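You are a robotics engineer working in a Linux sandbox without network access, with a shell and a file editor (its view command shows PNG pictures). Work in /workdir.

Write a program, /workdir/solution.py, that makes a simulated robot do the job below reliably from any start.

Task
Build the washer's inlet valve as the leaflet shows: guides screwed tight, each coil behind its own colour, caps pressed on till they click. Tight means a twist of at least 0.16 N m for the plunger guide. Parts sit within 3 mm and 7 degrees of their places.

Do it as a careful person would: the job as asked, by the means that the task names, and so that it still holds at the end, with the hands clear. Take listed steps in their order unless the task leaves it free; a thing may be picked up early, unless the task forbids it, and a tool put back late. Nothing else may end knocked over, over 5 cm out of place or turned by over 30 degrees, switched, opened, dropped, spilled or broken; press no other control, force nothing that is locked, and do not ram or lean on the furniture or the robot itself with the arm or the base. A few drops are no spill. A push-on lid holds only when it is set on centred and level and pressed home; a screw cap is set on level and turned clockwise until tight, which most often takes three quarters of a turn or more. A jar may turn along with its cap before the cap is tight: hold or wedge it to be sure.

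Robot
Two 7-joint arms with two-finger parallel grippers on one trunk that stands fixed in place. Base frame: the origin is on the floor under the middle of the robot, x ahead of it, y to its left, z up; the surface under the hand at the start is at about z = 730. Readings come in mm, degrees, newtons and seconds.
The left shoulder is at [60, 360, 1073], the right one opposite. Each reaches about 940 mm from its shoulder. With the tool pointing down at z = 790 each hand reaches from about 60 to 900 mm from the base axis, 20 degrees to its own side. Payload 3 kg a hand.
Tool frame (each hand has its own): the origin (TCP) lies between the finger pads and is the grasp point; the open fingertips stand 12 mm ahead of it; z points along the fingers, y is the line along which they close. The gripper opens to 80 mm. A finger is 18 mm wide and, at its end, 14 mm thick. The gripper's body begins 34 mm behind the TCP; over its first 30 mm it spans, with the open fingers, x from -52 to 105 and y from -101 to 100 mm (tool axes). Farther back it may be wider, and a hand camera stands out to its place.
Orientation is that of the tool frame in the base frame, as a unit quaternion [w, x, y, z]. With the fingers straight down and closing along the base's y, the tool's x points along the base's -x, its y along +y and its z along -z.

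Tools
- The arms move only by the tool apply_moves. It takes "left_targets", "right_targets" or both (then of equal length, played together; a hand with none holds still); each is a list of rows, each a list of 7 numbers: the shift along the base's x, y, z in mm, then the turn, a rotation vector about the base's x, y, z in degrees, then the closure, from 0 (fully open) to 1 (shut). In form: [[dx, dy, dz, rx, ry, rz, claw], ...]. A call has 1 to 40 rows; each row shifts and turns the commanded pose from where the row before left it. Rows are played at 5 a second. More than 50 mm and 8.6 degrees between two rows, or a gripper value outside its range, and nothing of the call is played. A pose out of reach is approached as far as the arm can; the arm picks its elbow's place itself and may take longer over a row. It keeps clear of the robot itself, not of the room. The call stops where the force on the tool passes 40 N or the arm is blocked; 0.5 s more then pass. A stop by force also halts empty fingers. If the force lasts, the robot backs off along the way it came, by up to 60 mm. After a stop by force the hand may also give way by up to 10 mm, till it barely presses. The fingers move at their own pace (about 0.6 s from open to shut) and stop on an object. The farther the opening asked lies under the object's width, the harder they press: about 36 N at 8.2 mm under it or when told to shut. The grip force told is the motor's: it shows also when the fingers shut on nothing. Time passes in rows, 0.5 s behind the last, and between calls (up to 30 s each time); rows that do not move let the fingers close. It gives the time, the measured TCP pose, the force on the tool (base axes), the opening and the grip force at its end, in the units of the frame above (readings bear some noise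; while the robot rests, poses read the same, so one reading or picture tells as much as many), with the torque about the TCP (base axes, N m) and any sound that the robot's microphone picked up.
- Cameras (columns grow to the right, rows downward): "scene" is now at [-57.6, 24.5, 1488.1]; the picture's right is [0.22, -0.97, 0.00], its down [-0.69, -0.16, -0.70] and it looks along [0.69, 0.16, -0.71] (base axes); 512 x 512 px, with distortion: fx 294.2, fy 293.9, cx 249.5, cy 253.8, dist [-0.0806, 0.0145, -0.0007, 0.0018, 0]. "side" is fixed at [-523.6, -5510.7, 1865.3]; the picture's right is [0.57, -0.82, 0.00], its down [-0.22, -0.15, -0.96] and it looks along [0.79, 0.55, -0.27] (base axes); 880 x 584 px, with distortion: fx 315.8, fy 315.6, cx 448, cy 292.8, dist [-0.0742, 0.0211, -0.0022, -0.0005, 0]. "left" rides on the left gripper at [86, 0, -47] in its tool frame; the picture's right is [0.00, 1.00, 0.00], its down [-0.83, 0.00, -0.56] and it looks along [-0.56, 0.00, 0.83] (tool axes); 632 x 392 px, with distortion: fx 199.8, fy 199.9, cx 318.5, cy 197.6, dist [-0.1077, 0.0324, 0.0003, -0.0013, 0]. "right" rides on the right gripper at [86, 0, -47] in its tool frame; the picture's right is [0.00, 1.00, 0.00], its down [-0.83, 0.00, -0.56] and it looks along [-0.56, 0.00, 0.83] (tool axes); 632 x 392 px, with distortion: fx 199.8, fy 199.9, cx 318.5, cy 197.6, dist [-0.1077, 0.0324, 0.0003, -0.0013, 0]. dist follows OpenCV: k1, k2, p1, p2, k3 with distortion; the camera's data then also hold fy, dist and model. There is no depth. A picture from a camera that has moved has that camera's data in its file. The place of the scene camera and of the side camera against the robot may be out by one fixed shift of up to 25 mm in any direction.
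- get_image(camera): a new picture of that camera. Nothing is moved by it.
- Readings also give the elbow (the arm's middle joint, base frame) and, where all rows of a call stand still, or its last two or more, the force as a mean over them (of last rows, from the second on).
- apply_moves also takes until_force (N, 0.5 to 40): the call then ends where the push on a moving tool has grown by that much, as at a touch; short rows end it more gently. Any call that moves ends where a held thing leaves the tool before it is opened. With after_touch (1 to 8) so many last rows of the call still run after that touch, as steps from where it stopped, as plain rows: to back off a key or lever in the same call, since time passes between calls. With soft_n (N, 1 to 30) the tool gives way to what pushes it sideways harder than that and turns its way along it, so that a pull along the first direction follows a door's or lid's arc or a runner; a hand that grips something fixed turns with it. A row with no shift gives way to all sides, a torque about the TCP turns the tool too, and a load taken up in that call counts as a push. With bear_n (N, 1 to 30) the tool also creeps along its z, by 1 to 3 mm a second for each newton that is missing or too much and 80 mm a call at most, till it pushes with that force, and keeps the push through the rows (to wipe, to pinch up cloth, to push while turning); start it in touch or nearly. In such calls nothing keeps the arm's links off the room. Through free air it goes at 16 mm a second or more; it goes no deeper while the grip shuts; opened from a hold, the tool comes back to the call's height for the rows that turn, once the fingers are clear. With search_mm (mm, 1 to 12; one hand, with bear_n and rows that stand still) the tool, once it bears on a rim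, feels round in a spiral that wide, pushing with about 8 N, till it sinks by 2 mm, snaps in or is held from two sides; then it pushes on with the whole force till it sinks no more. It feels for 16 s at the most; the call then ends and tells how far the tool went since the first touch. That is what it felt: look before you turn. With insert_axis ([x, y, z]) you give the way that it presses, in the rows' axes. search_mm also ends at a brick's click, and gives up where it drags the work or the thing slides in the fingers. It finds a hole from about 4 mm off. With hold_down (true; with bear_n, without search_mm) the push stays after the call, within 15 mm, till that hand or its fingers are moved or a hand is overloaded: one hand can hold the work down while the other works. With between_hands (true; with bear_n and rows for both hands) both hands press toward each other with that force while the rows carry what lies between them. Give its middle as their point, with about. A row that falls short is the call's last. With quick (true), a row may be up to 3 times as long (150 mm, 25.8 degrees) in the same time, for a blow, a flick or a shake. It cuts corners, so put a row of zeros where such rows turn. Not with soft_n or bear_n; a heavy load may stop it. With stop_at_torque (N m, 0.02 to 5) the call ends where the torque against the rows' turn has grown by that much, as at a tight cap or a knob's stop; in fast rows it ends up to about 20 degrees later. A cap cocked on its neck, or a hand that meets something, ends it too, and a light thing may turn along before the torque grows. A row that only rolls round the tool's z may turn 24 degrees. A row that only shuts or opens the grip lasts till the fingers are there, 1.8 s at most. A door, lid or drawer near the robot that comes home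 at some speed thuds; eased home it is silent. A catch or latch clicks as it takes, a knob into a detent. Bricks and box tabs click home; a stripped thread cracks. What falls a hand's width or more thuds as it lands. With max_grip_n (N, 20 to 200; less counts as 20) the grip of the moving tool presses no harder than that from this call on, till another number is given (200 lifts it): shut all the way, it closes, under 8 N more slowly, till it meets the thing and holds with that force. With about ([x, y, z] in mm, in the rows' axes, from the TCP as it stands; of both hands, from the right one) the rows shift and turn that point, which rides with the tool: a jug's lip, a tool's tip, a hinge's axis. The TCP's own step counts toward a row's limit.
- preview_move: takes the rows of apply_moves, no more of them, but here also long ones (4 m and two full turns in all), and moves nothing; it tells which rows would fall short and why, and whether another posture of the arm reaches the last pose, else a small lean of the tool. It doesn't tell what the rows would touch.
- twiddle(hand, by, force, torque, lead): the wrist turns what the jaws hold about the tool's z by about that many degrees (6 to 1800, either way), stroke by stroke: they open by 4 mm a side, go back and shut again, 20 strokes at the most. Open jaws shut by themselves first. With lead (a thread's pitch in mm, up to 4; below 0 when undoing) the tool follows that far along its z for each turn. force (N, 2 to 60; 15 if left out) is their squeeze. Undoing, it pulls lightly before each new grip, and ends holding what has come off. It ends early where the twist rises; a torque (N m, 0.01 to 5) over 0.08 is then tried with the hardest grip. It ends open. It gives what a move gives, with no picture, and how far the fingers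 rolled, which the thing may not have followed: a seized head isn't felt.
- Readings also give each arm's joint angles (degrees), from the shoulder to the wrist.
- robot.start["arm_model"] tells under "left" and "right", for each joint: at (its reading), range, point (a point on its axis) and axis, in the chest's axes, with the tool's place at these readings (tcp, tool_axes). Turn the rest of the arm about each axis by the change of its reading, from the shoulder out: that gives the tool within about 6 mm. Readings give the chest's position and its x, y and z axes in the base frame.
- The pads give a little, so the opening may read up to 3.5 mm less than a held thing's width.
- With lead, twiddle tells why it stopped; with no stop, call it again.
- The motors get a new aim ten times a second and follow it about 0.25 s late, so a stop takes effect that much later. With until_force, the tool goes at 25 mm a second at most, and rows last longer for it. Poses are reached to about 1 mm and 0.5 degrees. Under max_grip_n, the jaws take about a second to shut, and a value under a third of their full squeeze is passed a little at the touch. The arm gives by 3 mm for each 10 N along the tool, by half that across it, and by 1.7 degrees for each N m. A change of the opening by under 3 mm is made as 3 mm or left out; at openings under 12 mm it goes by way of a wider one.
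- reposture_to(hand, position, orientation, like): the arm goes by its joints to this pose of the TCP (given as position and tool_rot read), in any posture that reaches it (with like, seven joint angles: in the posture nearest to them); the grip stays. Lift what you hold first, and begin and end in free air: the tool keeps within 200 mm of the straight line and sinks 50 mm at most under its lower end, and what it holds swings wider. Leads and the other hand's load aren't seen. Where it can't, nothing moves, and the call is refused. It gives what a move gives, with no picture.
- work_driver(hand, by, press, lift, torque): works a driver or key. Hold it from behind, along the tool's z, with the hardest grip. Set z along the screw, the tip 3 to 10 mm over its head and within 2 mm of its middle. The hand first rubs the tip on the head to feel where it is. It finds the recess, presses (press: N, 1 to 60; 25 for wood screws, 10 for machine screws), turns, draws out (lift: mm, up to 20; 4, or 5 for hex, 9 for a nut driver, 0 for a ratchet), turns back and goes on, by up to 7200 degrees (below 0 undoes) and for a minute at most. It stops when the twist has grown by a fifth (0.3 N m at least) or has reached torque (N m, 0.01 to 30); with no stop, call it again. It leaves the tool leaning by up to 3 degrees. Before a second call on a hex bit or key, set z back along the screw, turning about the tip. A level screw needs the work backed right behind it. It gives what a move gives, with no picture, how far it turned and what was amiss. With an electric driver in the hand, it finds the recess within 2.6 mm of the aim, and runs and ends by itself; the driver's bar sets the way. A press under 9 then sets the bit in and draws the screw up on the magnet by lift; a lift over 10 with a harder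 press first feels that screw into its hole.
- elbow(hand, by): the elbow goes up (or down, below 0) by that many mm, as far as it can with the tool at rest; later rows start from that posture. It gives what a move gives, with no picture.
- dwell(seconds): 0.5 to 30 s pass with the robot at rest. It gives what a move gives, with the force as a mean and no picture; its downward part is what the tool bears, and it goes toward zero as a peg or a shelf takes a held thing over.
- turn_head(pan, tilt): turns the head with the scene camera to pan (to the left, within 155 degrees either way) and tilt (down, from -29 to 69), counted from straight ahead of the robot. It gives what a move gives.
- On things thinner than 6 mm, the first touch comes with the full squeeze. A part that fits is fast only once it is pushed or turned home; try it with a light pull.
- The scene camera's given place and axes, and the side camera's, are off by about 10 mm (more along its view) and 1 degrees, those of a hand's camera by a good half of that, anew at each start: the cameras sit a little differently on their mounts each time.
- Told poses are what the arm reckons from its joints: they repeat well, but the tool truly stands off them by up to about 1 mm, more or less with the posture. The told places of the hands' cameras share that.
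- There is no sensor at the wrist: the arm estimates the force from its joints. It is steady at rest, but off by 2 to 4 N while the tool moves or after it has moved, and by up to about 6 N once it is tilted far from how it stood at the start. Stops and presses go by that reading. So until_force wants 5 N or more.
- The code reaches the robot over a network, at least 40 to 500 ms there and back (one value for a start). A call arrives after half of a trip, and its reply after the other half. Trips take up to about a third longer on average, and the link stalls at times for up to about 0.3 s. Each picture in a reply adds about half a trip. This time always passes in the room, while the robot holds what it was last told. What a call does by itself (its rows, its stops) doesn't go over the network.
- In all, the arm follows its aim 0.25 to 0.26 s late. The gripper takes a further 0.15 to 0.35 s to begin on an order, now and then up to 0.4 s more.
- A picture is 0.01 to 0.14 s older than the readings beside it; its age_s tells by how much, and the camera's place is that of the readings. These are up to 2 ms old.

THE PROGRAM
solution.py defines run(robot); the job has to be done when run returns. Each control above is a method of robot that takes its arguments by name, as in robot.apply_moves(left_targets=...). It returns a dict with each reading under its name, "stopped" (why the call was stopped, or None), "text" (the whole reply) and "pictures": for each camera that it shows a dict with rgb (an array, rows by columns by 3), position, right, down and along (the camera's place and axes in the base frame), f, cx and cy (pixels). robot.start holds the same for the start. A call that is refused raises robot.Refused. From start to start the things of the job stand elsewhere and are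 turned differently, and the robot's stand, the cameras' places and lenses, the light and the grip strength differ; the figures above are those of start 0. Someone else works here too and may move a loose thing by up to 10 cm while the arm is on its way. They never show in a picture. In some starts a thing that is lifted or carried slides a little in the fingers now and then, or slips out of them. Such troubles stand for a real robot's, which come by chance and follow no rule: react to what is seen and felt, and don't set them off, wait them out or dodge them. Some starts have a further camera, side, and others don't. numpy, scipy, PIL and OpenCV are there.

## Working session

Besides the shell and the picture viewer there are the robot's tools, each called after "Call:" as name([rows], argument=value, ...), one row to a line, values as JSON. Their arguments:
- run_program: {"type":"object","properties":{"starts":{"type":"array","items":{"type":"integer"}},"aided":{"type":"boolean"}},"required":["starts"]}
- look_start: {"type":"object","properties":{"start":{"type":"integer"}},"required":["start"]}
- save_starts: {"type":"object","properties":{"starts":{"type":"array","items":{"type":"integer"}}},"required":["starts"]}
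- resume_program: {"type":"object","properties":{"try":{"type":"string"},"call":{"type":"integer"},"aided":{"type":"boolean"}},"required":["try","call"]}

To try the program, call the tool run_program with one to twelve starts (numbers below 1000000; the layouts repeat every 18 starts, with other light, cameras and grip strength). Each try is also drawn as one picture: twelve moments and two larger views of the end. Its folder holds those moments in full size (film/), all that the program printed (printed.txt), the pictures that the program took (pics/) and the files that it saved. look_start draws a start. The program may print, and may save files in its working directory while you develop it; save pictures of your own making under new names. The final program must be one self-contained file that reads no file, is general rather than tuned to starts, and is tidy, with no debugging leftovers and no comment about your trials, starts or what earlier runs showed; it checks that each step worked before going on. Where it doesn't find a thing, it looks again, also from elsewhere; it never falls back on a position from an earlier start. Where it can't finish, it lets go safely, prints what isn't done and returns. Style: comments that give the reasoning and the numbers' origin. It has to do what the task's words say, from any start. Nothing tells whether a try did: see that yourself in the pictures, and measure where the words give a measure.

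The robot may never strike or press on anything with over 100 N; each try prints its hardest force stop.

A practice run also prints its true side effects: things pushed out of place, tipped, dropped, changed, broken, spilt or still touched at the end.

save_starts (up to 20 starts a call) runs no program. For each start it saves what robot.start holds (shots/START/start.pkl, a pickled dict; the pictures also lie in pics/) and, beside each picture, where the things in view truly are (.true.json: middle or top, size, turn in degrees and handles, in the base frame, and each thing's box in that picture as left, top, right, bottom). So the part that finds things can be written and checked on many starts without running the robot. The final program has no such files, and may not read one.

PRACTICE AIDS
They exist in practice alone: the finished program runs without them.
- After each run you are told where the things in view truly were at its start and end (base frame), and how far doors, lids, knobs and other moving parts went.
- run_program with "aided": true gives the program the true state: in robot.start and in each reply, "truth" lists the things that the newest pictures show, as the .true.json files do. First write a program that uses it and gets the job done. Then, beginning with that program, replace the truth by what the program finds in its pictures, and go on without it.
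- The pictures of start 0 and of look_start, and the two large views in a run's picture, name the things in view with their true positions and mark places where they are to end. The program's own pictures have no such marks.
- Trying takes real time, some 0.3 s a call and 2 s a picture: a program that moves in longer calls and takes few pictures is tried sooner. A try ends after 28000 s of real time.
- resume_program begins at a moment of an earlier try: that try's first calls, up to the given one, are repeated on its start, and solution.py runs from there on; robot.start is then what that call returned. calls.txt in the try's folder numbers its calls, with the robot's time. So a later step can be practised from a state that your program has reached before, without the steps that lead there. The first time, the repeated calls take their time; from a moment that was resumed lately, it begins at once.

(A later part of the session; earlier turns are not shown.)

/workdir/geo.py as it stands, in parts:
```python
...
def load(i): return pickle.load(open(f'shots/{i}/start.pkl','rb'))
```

View /workdir/tmp/a.png

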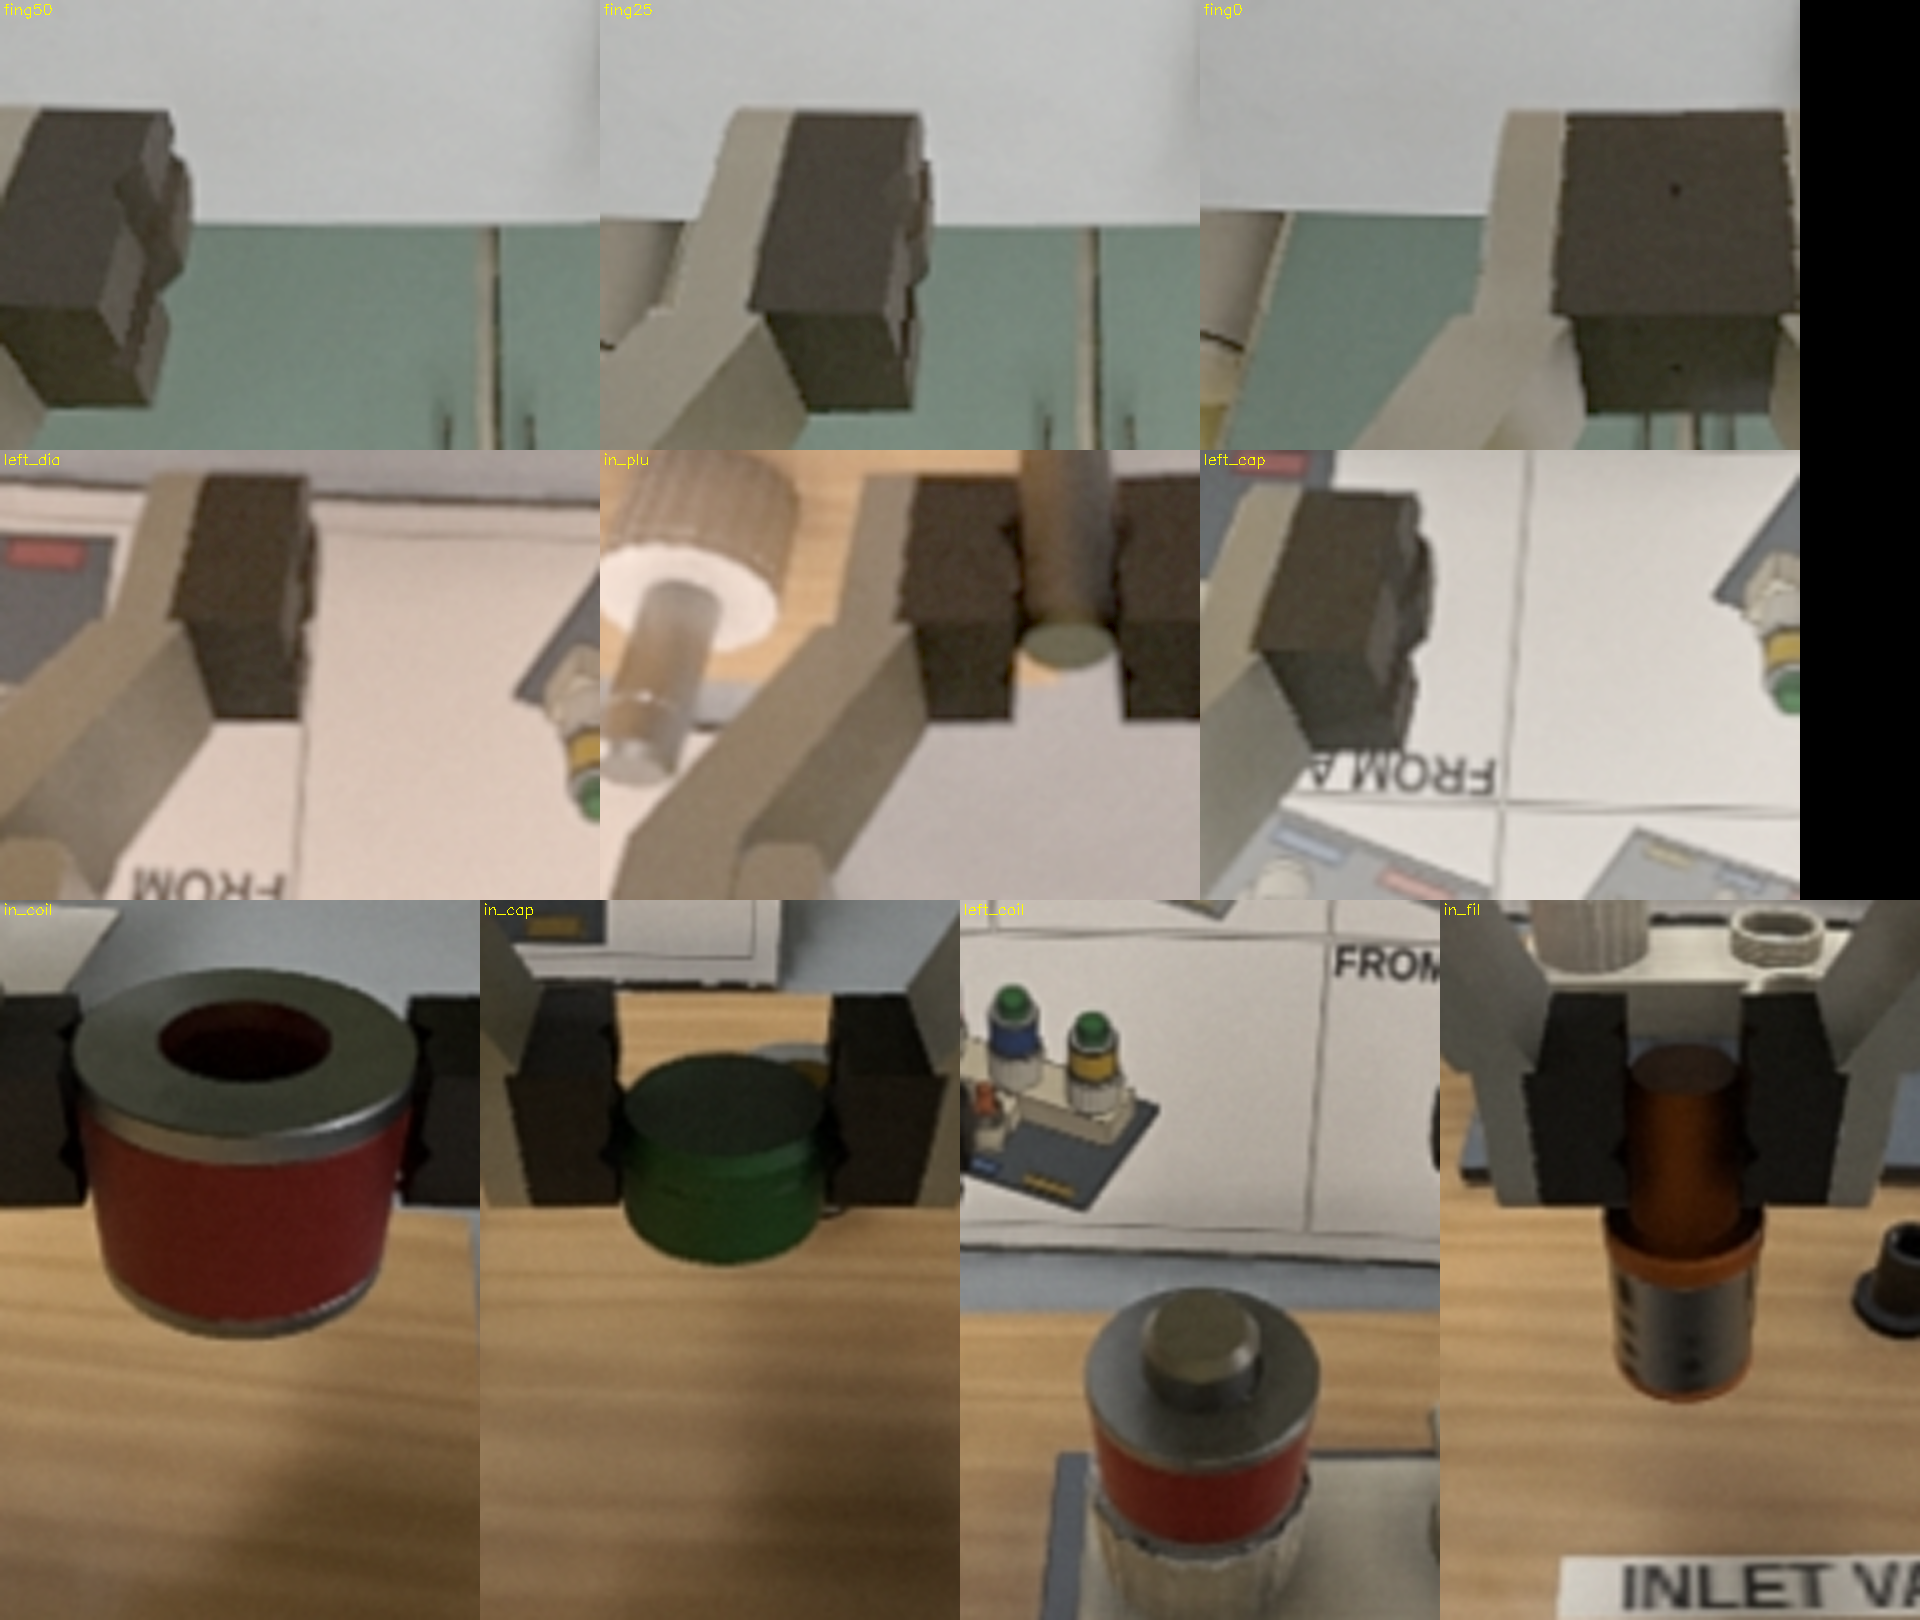

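```bash
cd /workdir && ls && cat src/a_geometry.py && cat devlib.py
```

```text
ba0.py
ba1.py
body.py
devlib.py
geo.py
pics
pr.sh
runs
sheet.py
shots
solution.py
src
start0
tmp
import cv2
import numpy as np
from scipy.spatial.transform import Rotation

UP = np.array([0.0, 0.0, 1.0])
FINGERS_DOWN = np.diag([-1.0, 1.0, -1.0])


def turn(x=0.0, y=0.0, z=0.0):
    """Matrix of a rotation vector in degrees."""
    return cv2.Rodrigues(np.radians([x, y, z]))[0]


def unit(v):
    return v / (np.linalg.norm(v, axis=-1, keepdims=True) + 1e-12)


def wrap(angle):
    return (angle + 180.0) % 360.0 - 180.0


def heading(v):
    return float(np.degrees(np.arctan2(v[1], v[0])))


def axes_along(axis):
    """Axes whose z is the given one, reached from upright by the shortest turn."""
    tip = np.degrees(np.arccos(np.clip(axis[2], -1, 1)))
    return turn(*(tip * turn(z=heading(axis))[:, 1]))


class Solid:
    """A box (three half sizes) or a cylinder along its z (radius, half height)."""

    def __init__(self, centre, half, axes=np.eye(3)):
        self.centre, self.half, self.axes = np.array(centre, float), np.array(half, float), axes

    def moved(self, origin, axes):
        return Solid(origin + axes @ self.centre, self.half, axes @ self.axes)

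    def distance(self, points):
        """Distance of points from the surface, below 0 inside."""
        p = np.abs((points - self.centre) @ self.axes)
        if len(self.half) == 2:
            p = np.stack([np.hypot(p[..., 0], p[..., 1]), p[..., 2]], -1)
        p = p - self.half
        return np.linalg.norm(np.maximum(p, 0), axis=-1) + np.minimum(p.max(-1), 0)

    def hides(self, points, eye, shrink=0.3):
        """Whether the sight lines pass through it; shrunk, so that its own outline stays seen."""
        p, d = (points - self.centre) @ self.axes, (eye - points) @ self.axes + 1e-9
        half = self.half - shrink
        flat = slice(0, 3) if len(half) == 3 else slice(-1, None)
        a, b = (-half[flat] - p[:, flat]) / d[:, flat], (half[flat] - p[:, flat]) / d[:, flat]
        first = np.maximum(np.minimum(a, b).max(1), 0)
        last = np.minimum(np.maximum(a, b).min(1), 1)
        if len(half) == 3:
            return first < last
        p, d = p[:, :2], d[:, :2]
        nearest = np.clip(-(p * d).sum(1) / (d * d).sum(1), first, last)
        return (first < last) & (np.linalg.norm(p + nearest[:, None] * d, axis=1) < half[0])


def box(x0, x1, y0, y1, z0, z1):
    low, high = np.array([x0, y0, z0], float), np.array([x1, y1, z1], float)
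    return Solid((low + high) / 2, np.abs(high - low) / 2)


def cylinder(radius, z0, z1, x=0.0, y=0.0):
    return Solid((x, y, (z0 + z1) / 2), (radius, (z1 - z0) / 2))


def hidden(points, eye, solids):
    covered = np.zeros(len(points), bool)
    for solid in solids:
        covered |= solid.hides(points, eye)
    return covered


# An outline is an array of rows: a point on an edge, then the edge's direction there.

def line(a, b, step):
    a, b = np.array(a, float), np.array(b, float)
    n = max(2, int(np.linalg.norm(b - a) / step))
    share = (np.arange(n) + 0.8) / (n + 0.6)
    return np.c_[a + share[:, None] * (b - a), np.tile(unit(b - a), (n, 1))]


def ring(radius, z, step, x=0.0, y=0.0):
    t = np.linspace(0, 2 * np.pi, max(10, int(2 * np.pi * radius / step)), endpoint=False)
    c, s = np.cos(t), np.sin(t)
    return np.c_[x + radius * c, y + radius * s, z + 0 * t, -s, c, 0 * t]


def rectangle(x0, x1, y0, y1, z, step):
    corners = [(x0, y0, z), (x1, y0, z), (x1, y1, z), (x0, y1, z)]
    return np.vstack([line(corners[i - 1], corners[i], step) for i in range(4)])


def placed(outline, origin, axes):
    return np.c_[origin + outline[:, :3] @ axes.T, outline[:, 3:] @ axes.T]
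import numpy as np, pickle
from scipy.spatial.transform import Rotation as Ro
np.set_printoptions(precision=2,suppress=True,linewidth=200)
DOWN=np.diag([-1.,1.,-1.])
def rv(v): return Ro.from_rotvec(np.radians(v)).as_matrix()
def down(yaw=0,pitch=0): return rv([0,0,yaw])@rv([0,pitch,0])@DOWN
def quat(q): return Ro.from_quat(list(q[1:])+[q[0]]).as_matrix()
class Arm:
    def __init__(s,robot,h):
        s.r=robot;s.h=h;s.claw=0.;s.take(robot.start);s.n=0
        s.cp=s.p.copy();s.cR=s.R.copy()
    def take(s,o):
        s.o=o;s.p=np.array(o[s.h+'_position'],float);s.R=quat(o[s.h+'_tool_rot']);s.f=np.array(o[s.h+'_force']);s.gap=o[s.h+'_finger_gap']
    def rows(s,rows,**k):
        o=s.r.apply_moves(**{s.h+'_targets':[[float(x) for x in r] for r in rows]},**k);s.take(o);return o
    def go(s,p=None,R=None,gap=None,step=40,astep=8,hold=0,**k):
        p=s.p if p is None else np.array(p,float);R=s.R if R is None else R
        if gap is not None: s.claw=1-gap/80
        d=p-s.p;w=np.degrees(Ro.from_matrix(R@s.R.T).as_rotvec())
        n=int(max(1,np.ceil(np.linalg.norm(d)/step),np.ceil(np.linalg.norm(w)/astep)))
        rows=[[*(d/n),*(w/n),s.claw]]*n+[[0,0,0,0,0,0,s.claw]]*hold
        for i in range(0,len(rows),40):
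            o=s.rows(rows[i:i+40],**k)
            if o['stopped']: break
        return o
    def say(s,t=''):
        print(t,s.h,'t',s.o['clock'],'p',s.p,'z',s.R[:,2],'f',s.f,'m',s.o[s.h+'_moment'],'gap',s.gap,'gf',s.o[s.h+'_gripper_force'],'stop',s.o['stopped'],'q',s.o[s.h+'_joint angles'])
    def snap(s,name,cam=None):
        o=s.r.get_image(camera=cam or s.h)
        pickle.dump(o,open(name+'.pkl','wb'));return o
def camlook(target,dist,yaw,pitch=0,uv=(0,0)):
    """tool pose such that target lies on the camera's axis at dist (uv: offset angles right/down deg)"""
    R=down(yaw,pitch)
    al=np.array([-.562,0,.827]);dn=np.array([-.827,0,-.562]);rt=np.array([0,1.,0])
    d=al+np.tan(np.radians(uv[0]))*rt+np.tan(np.radians(uv[1]))*dn;d/=np.linalg.norm(d)
    return np.array(target,float)-R@(np.array([86,0,-47.])+dist*d),R
def snap2(A,name):
    o=A.r.get_image(camera=A.h);o['read']={k:v for k,v in A.o.items() if k not in('pictures','text')}
    pickle.dump(o,open(name+'.pkl','wb'));return o
def tr(o,name,near):
    c=[t for t in o['truth'] if name in t['name']]
    if not c: return None
    t=min(c,key=lambda t:np.linalg.norm(np.array(t['centre'][:2])-near[:2]));return t['name'],t['centre'],t['yaw'],t['tilt']
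def extra(o): return [l for l in o['text'].split('\n') if not l.startswith(('left_','right_','chest','clock','head','left joints','right joints'))]
def pick(A,xy,z,gap,name,yaw=0,grip=200):
    A.go([*A.p[:2],890]);A.go([*xy,890],down(yaw),gap=gap);A.go([*xy,z+30],down(yaw));A.go([*xy,z],down(yaw),step=10,hold=1)
    A.go(gap=0,max_grip_n=grip,hold=2);A.say('grip')
    A.go([*xy,z+60],down(yaw),step=15);snap2(A,'in_'+name)
def place(A,xy,z,name,yaw=0,above=20,f=8):
    A.go([*A.p[:2],890]);A.go([*xy,890],down(yaw));A.go([*xy,z+above+5],down(yaw),step=20,hold=1);A.go([*xy,z+above],down(yaw),step=20,hold=1);A.say('over');snap2(A,'over_'+name)
    o=A.go([*xy,z-6],down(yaw),until_force=f,step=1.5);A.say('touch');print(extra(o))
    o=snap2(A,'set_'+name);print(tr(o,name[:3],xy))
def leave(A,xy,name,gap):
    A.go(gap=gap,hold=2);A.go(A.p+[0,0,50],step=15);o=snap2(A,'left_'+name);print(tr(o,name[:3],xy))
```

```bash
cd /workdir && cat geo.py ba1.py sheet.py pr.sh; ls runs runs/005_start8 shots/0
```

```text
import numpy as np, cv2, pickle, json
def K(p): return np.array([[p['f'],0,p['cx']],[0,p.get('fy',p['f']),p['cy']],[0,0,1.]])
def Rc(p): return np.array([p['right'],p['down'],p['along']],float).T
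def ray(p,uv):
    n=cv2.undistortPointsIter(np.array(uv,float).reshape(-1,1,2),K(p),np.array(p['dist'],float),None,None,(3,50,1e-9)).reshape(-1,2)
    return np.c_[n,np.ones(len(n))]@Rc(p).T
def onz(p,uv,z):
    d=ray(p,uv); o=np.array(p['position'],float)
    return o+d*((z-o[2])/d[:,2])[:,None]
def proj(p,X):
    Xc=(np.array(X,float).reshape(-1,3)-p['position'])@Rc(p)
    return cv2.projectPoints(Xc,np.zeros(3),np.zeros(3),K(p),np.array(p['dist'],float))[0].reshape(-1,2)
def tri(obs):
    A=np.zeros((3,3));b=np.zeros(3)
    for p,uv in obs:
        d=ray(p,uv)[0];d/=np.linalg.norm(d);M=np.eye(3)-np.outer(d,d);A+=M;b+=M@np.array(p['position'])
    return np.linalg.solve(A,b)
def load(i): return pickle.load(open(f'shots/{i}/start.pkl','rb'))
from ba0 import *
from scipy.ndimage import map_coordinates
def cor(p,x):
    q=dict(p);R=Rc(p);q['position']=p['position']+R@x[:3];R=R@Ro.from_rotvec(np.radians(x[3:6])).as_matrix();q['right'],q['down'],q['along']=R.T
    if len(x)>6: q['f']=p['f']+x[6];q['fy']=p['fy']+x[6];q['cx']=p['cx']+x[7];q['cy']=p['cy']+x[8];q['dist']=p['dist']+np.r_[x[9]*.01,x[10]*.01,0,0,0]
    return q
def seg(a,b,n):
    a,b=np.array(a,float),np.array(b,float);t=(np.arange(n)+.7)/(n+.4)
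    return a+t[:,None]*(b-a),np.tile((b-a)/np.linalg.norm(b-a),(n,1))
def circ(c,r,n):
    t=np.arange(n)*2*np.pi/n
    return np.array(c)+r*np.c_[np.cos(t),np.sin(t),0*t],np.c_[-np.sin(t),np.cos(t),0*t]
def rect(x0,x1,y0,y1,z,st=5):
    c=[(x0,y0,z),(x1,y0,z),(x1,y1,z),(x0,y1,z)];n=[st[0],st[1]]*2
    return [seg(c[i],c[(i+1)%4],n[i]) for i in range(4)]
S0=dict(x=640,y=-20,z=784.5,yaw=0,pitch=64,dotr=3.5,dotz=22.7,bx=21.3,by=87.4,bz=22,p0=-96,p1=40,py=100,l0=-92,l1=-78.5,lw=21,lz=.3,ix=-58.7,iz=33,iri=10.5,iro=14,sz=27.5,sri=13.5,sro=16,rx0=-205,rx1=-100,ry0=140,ry1=163,rz=4,hx=-112,hp=45,hy=151.5,hr=6,far=92,bdz=-4)
def model(s):
    E=[]
    for k in(-1,0,1):
        y=k*s['pitch']
        E+=[circ((0,y,s['dotz']),s['dotr'],12),circ((0,y,s['sz']),s['sri'],24)]
        E+=rect(s['l0'],s['l1'],y-s['lw'],y+s['lw'],s['lz'],(3,8))
    for k in range(3): E+=[circ((s['hx']-k*s['hp'],s['hy'],s['rz']),s['hr'],12)]
    E+=rect(-s['bx'],s['bx'],-s['by'],s['by'],s['bz'],(8,30))+rect(s['p0'],s['p1'],-s['py'],s['py'],0,(20,30))
    E+=[circ((s['ix'],0,s['iz']),s['iri'],24),seg((s['far'],-250,s['bdz']),(s['far'],250,s['bdz']),40)]
    X=np.vstack([e[0] for e in E]);T=np.vstack([e[1] for e in E])
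    R=Ro.from_euler('z',s['yaw'],degrees=True).as_matrix()
    return X@R.T+[s['x'],s['y'],s['z']],T@R.T
def inside(P,s):
    P=P-[s['x'],s['y'],s['z']];x,y,z=P[...,0],P[...,1],P[...,2]
    m=(abs(x)<s['bx']-.7)&(abs(y)<s['by']-.7)&(z<s['bz']-.5)|(x<0)&(x>-46)&(abs(y)<14)&(z<21)|(x>0)&(x<47)&(abs((y+32)%64-32)<8)&(abs(y)<90)&(z<20)
    r=np.hypot(x-s['ix'],y);m|=(r<15)&(z<s['iz']-.7)
    for k in(-1,0,1):
        r=np.hypot(x,y-k*s['pitch']);m|=(r<s['sro']+1)&(r>s['sri'])&(z<s['sz']-.7)
    return m
def profiles(p,X,T,R):
    u=proj(p,X);t=proj(p,X+.2*T)-u;t/=np.linalg.norm(t,axis=1)[:,None];n=np.c_[-t[:,1],t[:,0]]
    s=np.arange(-R-.5,R+.51,.25)
    im=p.setdefault('_f',cv2.GaussianBlur(p['rgb'].astype(np.float32),(0,0),.6))
    v=0
    for o in(-1,0,1):
        P=u[:,None]+n[:,None]*s[None,:,None]+o*t[:,None]
        v=v+cv2.remap(im,P[...,0].astype(np.float32),P[...,1].astype(np.float32),cv2.INTER_CUBIC)/3
    g=np.linalg.norm(v[:,4:]-v[:,:-4],axis=2);s=s[2:-2]
    pk=np.r_['1',np.zeros((len(g),1),bool),(g[:,1:-1]>=g[:,:-2])&(g[:,1:-1]>g[:,2:]),np.zeros((len(g),1),bool)]
    k=np.argmax(pk*g*np.exp(-.5*(s/R*1.3)**2),1).clip(1,len(s)-2);i=np.arange(len(g))
    a,b,c=g[i,k-1],g[i,k],g[i,k+1];d=s[k]+.25*np.clip(.5*(a-c)/np.minimum(a-2*b+c,-1e-6),-1,1)
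    return u,n,d,b*pk[i,k]
def solve(views,s,cam,free,its=(4,3,2,1.5,1.5),perview=0):
    s=dict(s);cam=np.array(cam,float);nc=len(cam);pv=np.zeros((len(views),3))
    def C(j,cam,pv):
        q=cor(views[j],cam);q['position']=q['position']+pv[j];return q
    for R in its:
        X,T=model(s);obs=[]
        for j,p in enumerate(views):
            q=C(j,cam,pv);d=q['position']-X;d/=np.linalg.norm(d,axis=1)[:,None]
            Xc=(X-q['position'])@Rc(q)
            vis=~inside(X[:,None]+d[:,None]*np.arange(1,60,1.)[None,:,None],s).any(1)&(Xc[:,2]>.5*np.linalg.norm(Xc,axis=1))
            u=proj(q,X);vis&=(u[:,0]>8)&(u[:,0]<624)&(u[:,1]>6)&(u[:,1]<262)
            i=np.flatnonzero(vis);u,n,d,g=profiles(q,X[i],T[i],R);p['_f']=q['_f'];ok=g>8
            obs.append((i[ok],u[ok]+n[ok]*d[ok,None],n[ok]))
        def res(x):
            t=dict(s);t.update(zip(free,x[nc:]));X,_=model(t);pv=x[nc+len(free):].reshape(-1,3) if perview else np.zeros((len(views),3))
            return np.concatenate([((proj(C(j,x[:nc],pv),X[i])-u)*n).sum(1) for j,(i,u,n) in enumerate(obs)]+[x[:3]*.01,pv.ravel()*.3])
        r=least_squares(res,np.r_[cam,[s[k] for k in free],pv.ravel() if perview else []],loss='cauchy',f_scale=.4,max_nfev=12)
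        cam=r.x[:nc];s.update(zip(free,r.x[nc:]))
        if perview: pv=r.x[nc+len(free):].reshape(-1,3)
        print(R,len(r.fun),'mad',np.median(abs(r.fun)).round(3),cam)
    return s,cam,pv,obs
if __name__=='__main__':
    views=list(V.values())
    s,cam,pv,obs=solve(views,S0,[1.02,22.55,-15.72,.18,-.68,.62],['x','y','yaw','far','hx','hy'],(5,3))
    free=[k for k in S0 if k not in('z','rx0','rx1','ry0','ry1','sro','iro')]
    s,cam,pv,obs=solve(views,s,cam,free,(2.5,2,1.5))
    print({k:round(float(v),2) for k,v in s.items()})
    s,cam,pv,obs=solve(views,s,cam,free,(2,1.5),1);print(pv)
    print({k:round(float(v),2) for k,v in s.items()})
    s2,cam2,pv2,obs=solve(views,s,np.r_[cam,np.zeros(5)],free,(2,1.5),1)
    print({k:round(float(v),2) for k,v in s2.items()})
    pickle.dump((s,cam,pv),open('tmp/ba1.pkl','wb'))
    import sheet;ims=[]
    for j in(1,2,4,8):
        q=cor(views[j],cam);q['position']=q['position']+pv[j];im=cv2.resize(views[j]['rgb'][:,:,::-1].copy(),None,fx=2.5,fy=2.5,interpolation=cv2.INTER_CUBIC)
        for u in proj(q,model(s)[0][obs[j][0]]): cv2.circle(im,tuple(np.round((u+.5)*2.5-.5).astype(int)),1,(0,255,0),-1)
        ims.append(im[:650,330:1280])
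    sheet.sheet(ims,2,'tmp/a.png')
import sys,pickle,cv2,numpy as np
def getim(f):
    if f.endswith('.pkl'):
        o=pickle.load(open(f,'rb')); p=list(o['pictures'].values())[0] if 'pictures' in o else o
        return np.ascontiguousarray(p['rgb'][:,:,::-1])
    return cv2.imread(f)
def sheet(ims,cols,out):
    h=max(i.shape[0] for i in ims);w=max(i.shape[1] for i in ims)
    ims=[cv2.copyMakeBorder(i,0,h-i.shape[0],0,w-i.shape[1],0) for i in ims]
    while len(ims)%cols: ims.append(np.zeros_like(ims[0]))
    cv2.imwrite(out,np.vstack([np.hstack(ims[i:i+cols]) for i in range(0,len(ims),cols)]))
if __name__=='__main__':
    out,cols,sc,crop=sys.argv[1],int(sys.argv[2]),float(sys.argv[3]),sys.argv[4]
    ims=[]
    for f in sys.argv[5:]:
        im=getim(f)
        if crop.rstrip('r') not in('-',''):
            a,b,c,d=map(int,crop.rstrip('r').split(','));im=im[b:d,a:c]
        if crop.endswith('r'): im=im[::-1,::-1]
        im=cv2.resize(im,None,fx=sc,fy=sc,interpolation=cv2.INTER_CUBIC if sc>=1 else cv2.INTER_AREA)
        cv2.putText(im,f.split('/')[-1][:-4],(3,14),0,0.5,(0,255,255),1);ims.append(im)
    sheet(ims,cols,out)
#!/bin/bash
sed -e 's/stopped in row [0-9]* ([a-z]* hand): //; s/the force on the tool changed by.* got/TOUCH/; s/(the readings.*one//' $1/printed.txt
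runs:
002_start14
003_start0
004_start16
005_start8
006_start16
007_start16
008_start16
009_start16
010_start16
011_start16

runs/005_start8:
b0.pkl
b1.pkl
b10.pkl
b11.pkl
b12.pkl
b2.pkl
b3.pkl
b4.pkl
b5.pkl
b6.pkl
b7.pkl
b8.pkl
b9.pkl
calls.txt
cap0.pkl
cap1.pkl
cap2.pkl
coil0.pkl
coil1.pkl
coil2.pkl
dia0.pkl
dia1.pkl
dia2.pkl
fil0.pkl
fil1.pkl
fil2.pkl
film
film.png
fing0.pkl
fing25.pkl
fing50.pkl
fing80.pkl
gui0.pkl
gui1.pkl
gui2.pkl
lgui0.pkl
lgui1.pkl
lgui2.pkl
lplu0.pkl
lplu1.pkl
lplu2.pkl
pics
plu0.pkl
plu1.pkl
printed.txt
rack0.pkl
rack1.pkl
rack2.pkl
solution.py

shots/0:
pics
start.pkl
```

View /workdir/start0/pics/000_left.png

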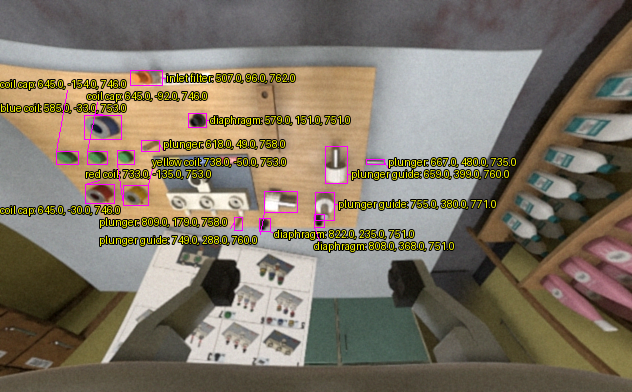

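View /workdir/start0/pics/000_scene.png

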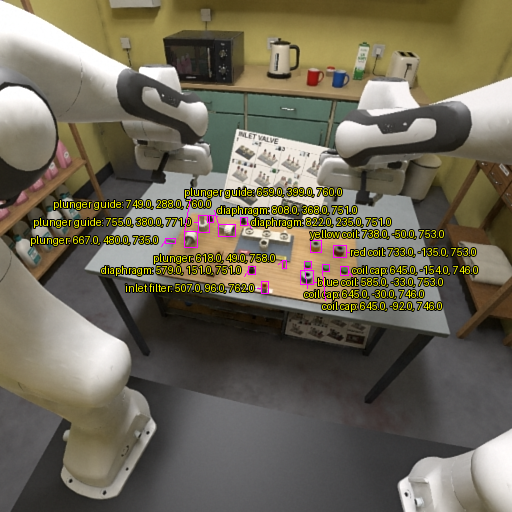

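```bash
cd /workdir && ls shots/0/pics && python3 -c "
import json,pickle,numpy as np
t=json.load(open('shots/0/pics/000_left.true.json'))
print(type(t)); 
for x in (t if isinstance(t,list) else t.get('things',t)): print(x)
s=pickle.load(open('shots/0/start.pkl','rb'))
print(s.keys()); print(s['arm_model'])
print({k:(v if k!='rgb' else v.shape) for k,v in s['pictures']['left'].items()})
"; cat ba0.py
```

```text
000_left.json
000_left.png
000_left.true.json
000_right.json
000_right.png
000_right.true.json
000_scene.json
000_scene.png
000_scene.true.json
000_side.json
000_side.png
000_side.true.json
<class 'dict'>
{'name': 'diaphragm', 'centre': [579.0, 151.0, 751.0], 'size': [25.0, 25.0, 22.0], 'yaw': -98.0, 'tilt': 0, 'foot_top_z': [740.0, 762.0], 'box': [188, 113, 206, 127]}
{'name': 'plunger', 'centre': [809.0, 179.0, 758.0], 'size': [10.0, 10.0, 36.0], 'yaw': 85.0, 'tilt': 0, 'foot_top_z': [740.0, 776.0], 'box': [234, 217, 242, 230]}
{'name': 'red coil', 'centre': [733.0, -135.0, 753.0], 'size': [36.0, 41.0, 26.0], 'yaw': -90.0, 'tilt': 0, 'foot_top_z': [740.0, 766.0], 'box': [85, 184, 114, 203]}
{'name': 'diaphragm', 'centre': [822.0, 235.0, 751.0], 'size': [25.0, 25.0, 22.0], 'yaw': -23.0, 'tilt': 0, 'foot_top_z': [740.0, 762.0], 'box': [259, 218, 270, 231]}
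{'name': 'plunger', 'centre': [618.0, 49.0, 758.0], 'size': [10.0, 10.0, 36.0], 'yaw': -148.0, 'tilt': 0, 'foot_top_z': [740.0, 776.0], 'box': [141, 140, 159, 151]}
{'name': 'blue coil', 'centre': [585.0, -33.0, 753.0], 'size': [36.0, 41.0, 26.0], 'yaw': -135.0, 'tilt': 0, 'foot_top_z': [740.0, 766.0], 'box': [84, 115, 121, 139]}
{'name': 'diaphragm', 'centre': [808.0, 368.0, 751.0], 'size': [25.0, 25.0, 22.0], 'yaw': -174.0, 'tilt': 0, 'foot_top_z': [740.0, 762.0], 'box': [314, 214, 324, 227]}
{'name': 'plunger', 'centre': [667.0, 480.0, 735.0], 'size': [10.0, 10.0, 36.0], 'yaw': -1.0, 'tilt': 90, 'foot_top_z': [728.0, 742.0], 'box': [366, 159, 384, 164]}
{'name': 'yellow coil', 'centre': [738.0, -50.0, 753.0], 'size': [36.0, 41.0, 26.0], 'yaw': -90.0, 'tilt': 0, 'foot_top_z': [740.0, 766.0], 'box': [123, 185, 148, 205]}
{'name': 'inlet filter', 'centre': [507.0, 96.0, 762.0], 'size': [20.0, 20.0, 44.0], 'yaw': -33.0, 'tilt': 0, 'foot_top_z': [740.0, 784.0], 'box': [130, 70, 162, 85]}
{'name': 'plunger guide', 'centre': [749.0, 288.0, 760.0], 'size': [40.0, 40.0, 62.0], 'yaw': 79.0, 'tilt': 90, 'foot_top_z': [740.0, 780.0], 'box': [264, 191, 297, 212]}
{'name': 'coil cap', 'centre': [645.0, -30.0, 746.0], 'size': [24.0, 24.0, 13.0], 'yaw': -90.0, 'tilt': 0, 'foot_top_z': [740.0, 753.0], 'box': [117, 150, 134, 164]}
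{'name': 'plunger guide', 'centre': [755.0, 380.0, 771.0], 'size': [40.0, 40.0, 62.0], 'yaw': -90.0, 'tilt': 0, 'foot_top_z': [740.0, 802.0], 'box': [315, 192, 334, 220]}
{'name': 'coil cap', 'centre': [645.0, -92.0, 746.0], 'size': [24.0, 24.0, 13.0], 'yaw': -90.0, 'tilt': 0, 'foot_top_z': [740.0, 753.0], 'box': [87, 151, 107, 164]}
{'name': 'plunger guide', 'centre': [659.0, 399.0, 760.0], 'size': [40.0, 40.0, 62.0], 'yaw': -178.0, 'tilt': 90, 'foot_top_z': [740.0, 780.0], 'box': [325, 146, 347, 183]}
{'name': 'coil cap', 'centre': [645.0, -154.0, 746.0], 'size': [24.0, 24.0, 13.0], 'yaw': -90.0, 'tilt': 0, 'foot_top_z': [740.0, 753.0], 'box': [56, 151, 78, 164]}
dict_keys(['stopped', 'text', 'clock', 'left_position', 'left_tool_rot', 'left_force', 'left_moment', 'left_finger_gap', 'left_gripper_force', 'left_joint angles', 'left_elbow', 'right_position', 'right_tool_rot', 'right_force', 'right_moment', 'right_finger_gap', 'right_gripper_force', 'right_joint angles', 'right_elbow', 'chest position', 'chest axes', 'head pan, tilt', 'pictures', 'arm_model'])
{'left': {'at': [-0.48, -1.72, -0.19, 123.31, -0.02, 58.46, -0.67], 'range': [[-164.0, 164.0], [-99.0, 99.0], [-164.0, 164.0], [6.0, 174.0], [-164.0, 164.0], [-33.0, 179.0], [-209.0, 119.0]], 'point': [[60.0, 360.0, 0.0], [60.0, 360.0, 0.0], [50.5, 359.9, 315.9], [133.0, 360.9, 318.3], [503.3, 365.2, 187.4], [503.3, 365.2, 187.4], [591.2, 366.2, 80.3]], 'axis': [[0.0, 0.0, -1.0], [-0.0083, 1.0, 0.0], [0.03, 0.0002, -0.9996], [-0.0117, 0.9999, -0.0001], [-0.8517, -0.0099, 0.5239], [-0.0115, 0.9999, 0.0001], [0.0009, -0.0001, 1.0]], 'slides': [False, False, False, False, False, False, False], 'tcp': [591.1, 366.2, -19.7], 'tool_axes': [[-1.0, 0.0002, 0.0009], [0.0002, 1.0, 0.0001], [-0.0009, 0.0001, -1.0]]}, 'right': {'at':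 [19.56, 11.05, 5.58, 107.22, -1.2, 61.81, 25.6], 'range': [[-164.0, 164.0], [-99.0, 99.0], [-164.0, 164.0], [6.0, 174.0], [-164.0, 164.0], [-33.0, 179.0], [-209.0, 119.0]], 'point': [[60.0, -360.0, 0.0], [60.0, -360.0, 0.0], [117.1, -339.7, 310.1], [190.3, -305.2, 294.4], [531.4, -143.6, 185.5], [531.4, -143.6, 185.5], [610.7, -105.6, 78.5]], 'axis': [[0.0, 0.0, 1.0], [-0.3349, 0.9423, 0.0], [0.1807, 0.0642, 0.9814], [-0.4231, 0.9059, 0.0186], [0.7946, 0.3809, -0.4728], [-0.4322, 0.9018, 0.0002], [-0.0004, 0.0, -1.0]], 'slides': [False, False, False, False, False, False, False], 'tcp': [610.7, -105.6, -21.5], 'tool_axes': [[-1.0, -0.0001, 0.0004], [-0.0001, 1.0, 0.0], [-0.0004, 0.0, -1.0]]}}
{'position': array([ 504.8,  366.8, 1100.4]), 'right': array([ 4.e-04,  1.e+00, -6.e-04]), 'down': array([8.270e-01, 1.000e-04, 5.621e-01]), 'along': array([ 5.621e-01, -7.000e-04, -8.271e-01]), 'f': 199.8, 'cx': 318.5, 'cy': 197.6, 'fy': 199.9, 'dist': array([-0.1077,  0.0324,  0.0003, -0.0013,  0.    ]), 'model': 'radial', 'age_s': 0.053, 'rgb': (392, 632, 3)}
from geo import *
from scipy.spatial.transform import Rotation as Ro
from scipy.optimize import least_squares
np.set_printoptions(precision=2,suppress=True,linewidth=200)
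def L(n,run='runs/005_start8'):
    o=pickle.load(open(f'{run}/{n}.pkl','rb'));p=list(o['pictures'].values())[0];p['read']=o.get('read');p['hand']=list(o['pictures'])[0];return p
V={k:L(f'b{k}') for k in range(13)}
if __name__=='__main__':
  for k,p in V.items():
    r=p['read'];q=r['right_tool_rot'];R=Ro.from_quat(q[1:]+q[:1]).as_matrix()
    print(k,R.T@(p['position']-np.array(r['right_position'])),p['age_s'])
  f=lambda k,i,x,y:(V[k],(100+(x-645*(i%3))/1.5-.17,(y-450*(i//3))/1.5-.17))
  pts={'dotR':[f(1,0,366,145),f(2,1,1004,300),f(4,2,1618,321),f(5,3,325,629),f(8,4,936,591),f(12,5,1620,555)],
  'dotB':[f(1,0,208,148),f(2,1,879,301),f(4,2,1615,200),f(5,3,321,456),f(8,4,1084,590),f(12,5,1622,698)],
  'dotY':[f(1,0,66,157),f(2,1,762,303),f(4,2,1611,4),f(8,4,1222,594),f(12,5,1622,790)],
  'plateFL':[f(2,1,1093,79),f(4,2,1762,338),f(5,3,489,682),f(8,4,897,745),f(12,5,1395,467)],
  'plateBL':[f(1,0,425,218),f(2,1,1054,329),f(4,2,1559,342),f(5,3,260,684),f(8,4,855,492),f(12,5,1713,460)],
  'plateFR':[f(8,4,1191,742),f(12,5,1499,803)],
  'blockFL':[f(1,0,429,84),f(2,1,1054,262),f(4,2,1656,351),f(5,3,371,677),f(8,4,890,640),f(12,5,1564,487)],
  'blockBL':[f(1,0,418,195),f(2,1,1046,331),f(4,2,1582,352),f(5,3,284,677),f(8,4,875,536),f(12,5,1678,487)],
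  'hotFL':[f(2,1,1056,89),f(4,2,1766,322),f(5,3,489,659),f(8,4,917,741),f(12,5,1417,510)],
  'hotFR':[f(2,1,957,89),f(4,2,1778,265),f(5,3,507,578),f(8,4,984,741),f(12,5,1441,609)],
  'hotBL':[f(2,1,1053,124),f(4,2,1743,322),f(5,3,466,659),f(8,4,917,723),f(12,5,1447,510)],
  'inlet':[f(2,1,843,192),f(4,2,1765,206),f(8,4,1070,715),f(12,5,1502,709)],
  'seatR':[f(1,0,368,143),f(2,1,1005,305),f(4,2,1618,328),f(5,3,326,635),f(8,4,932,590),f(12,5,1619,553)],
  'neckFL':[f(1,0,229,12),f(2,1,896,227),f(4,2,1722,226),f(8,4,1044,683),f(12,5,1536,672)],
  'rackA':[f(4,2,1766,391),f(5,3,492,753),f(8,4,829,769),f(2,1,1238,27)],
  'rackB':[f(4,2,1821,389),f(5,3,553,754),f(8,4,845,814)],
  'rackC':[f(4,2,1875,387),f(5,3,612,753),f(8,4,860,850)],
  'pipeR':[f(1,0,360,238),f(4,2,1540,310),f(5,3,235,627),f(8,4,931,467),f(12,5,1723,556)],
  }
  def cor(p,x):
    q=dict(p);R=Rc(p);q['position']=p['position']+R@x[:3];R=R@Ro.from_rotvec(np.radians(x[3:6])).as_matrix();q['right'],q['down'],q['along']=R.T;return q
  X0=np.array([tri(v) for v in pts.values()])
  def res(x):
    X=x[6:].reshape(-1,3)
    return np.concatenate([proj(cor(p,x),X[i])[0]-uv for i,v in enumerate(pts.values()) for p,uv in v])
  s=least_squares(res,np.r_[np.zeros(6),X0.ravel()],loss='soft_l1')
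  print(s.x[:6],np.std(s.fun))
  for n,X in zip(pts,s.x[6:].reshape(-1,3)): print(n,X)
```

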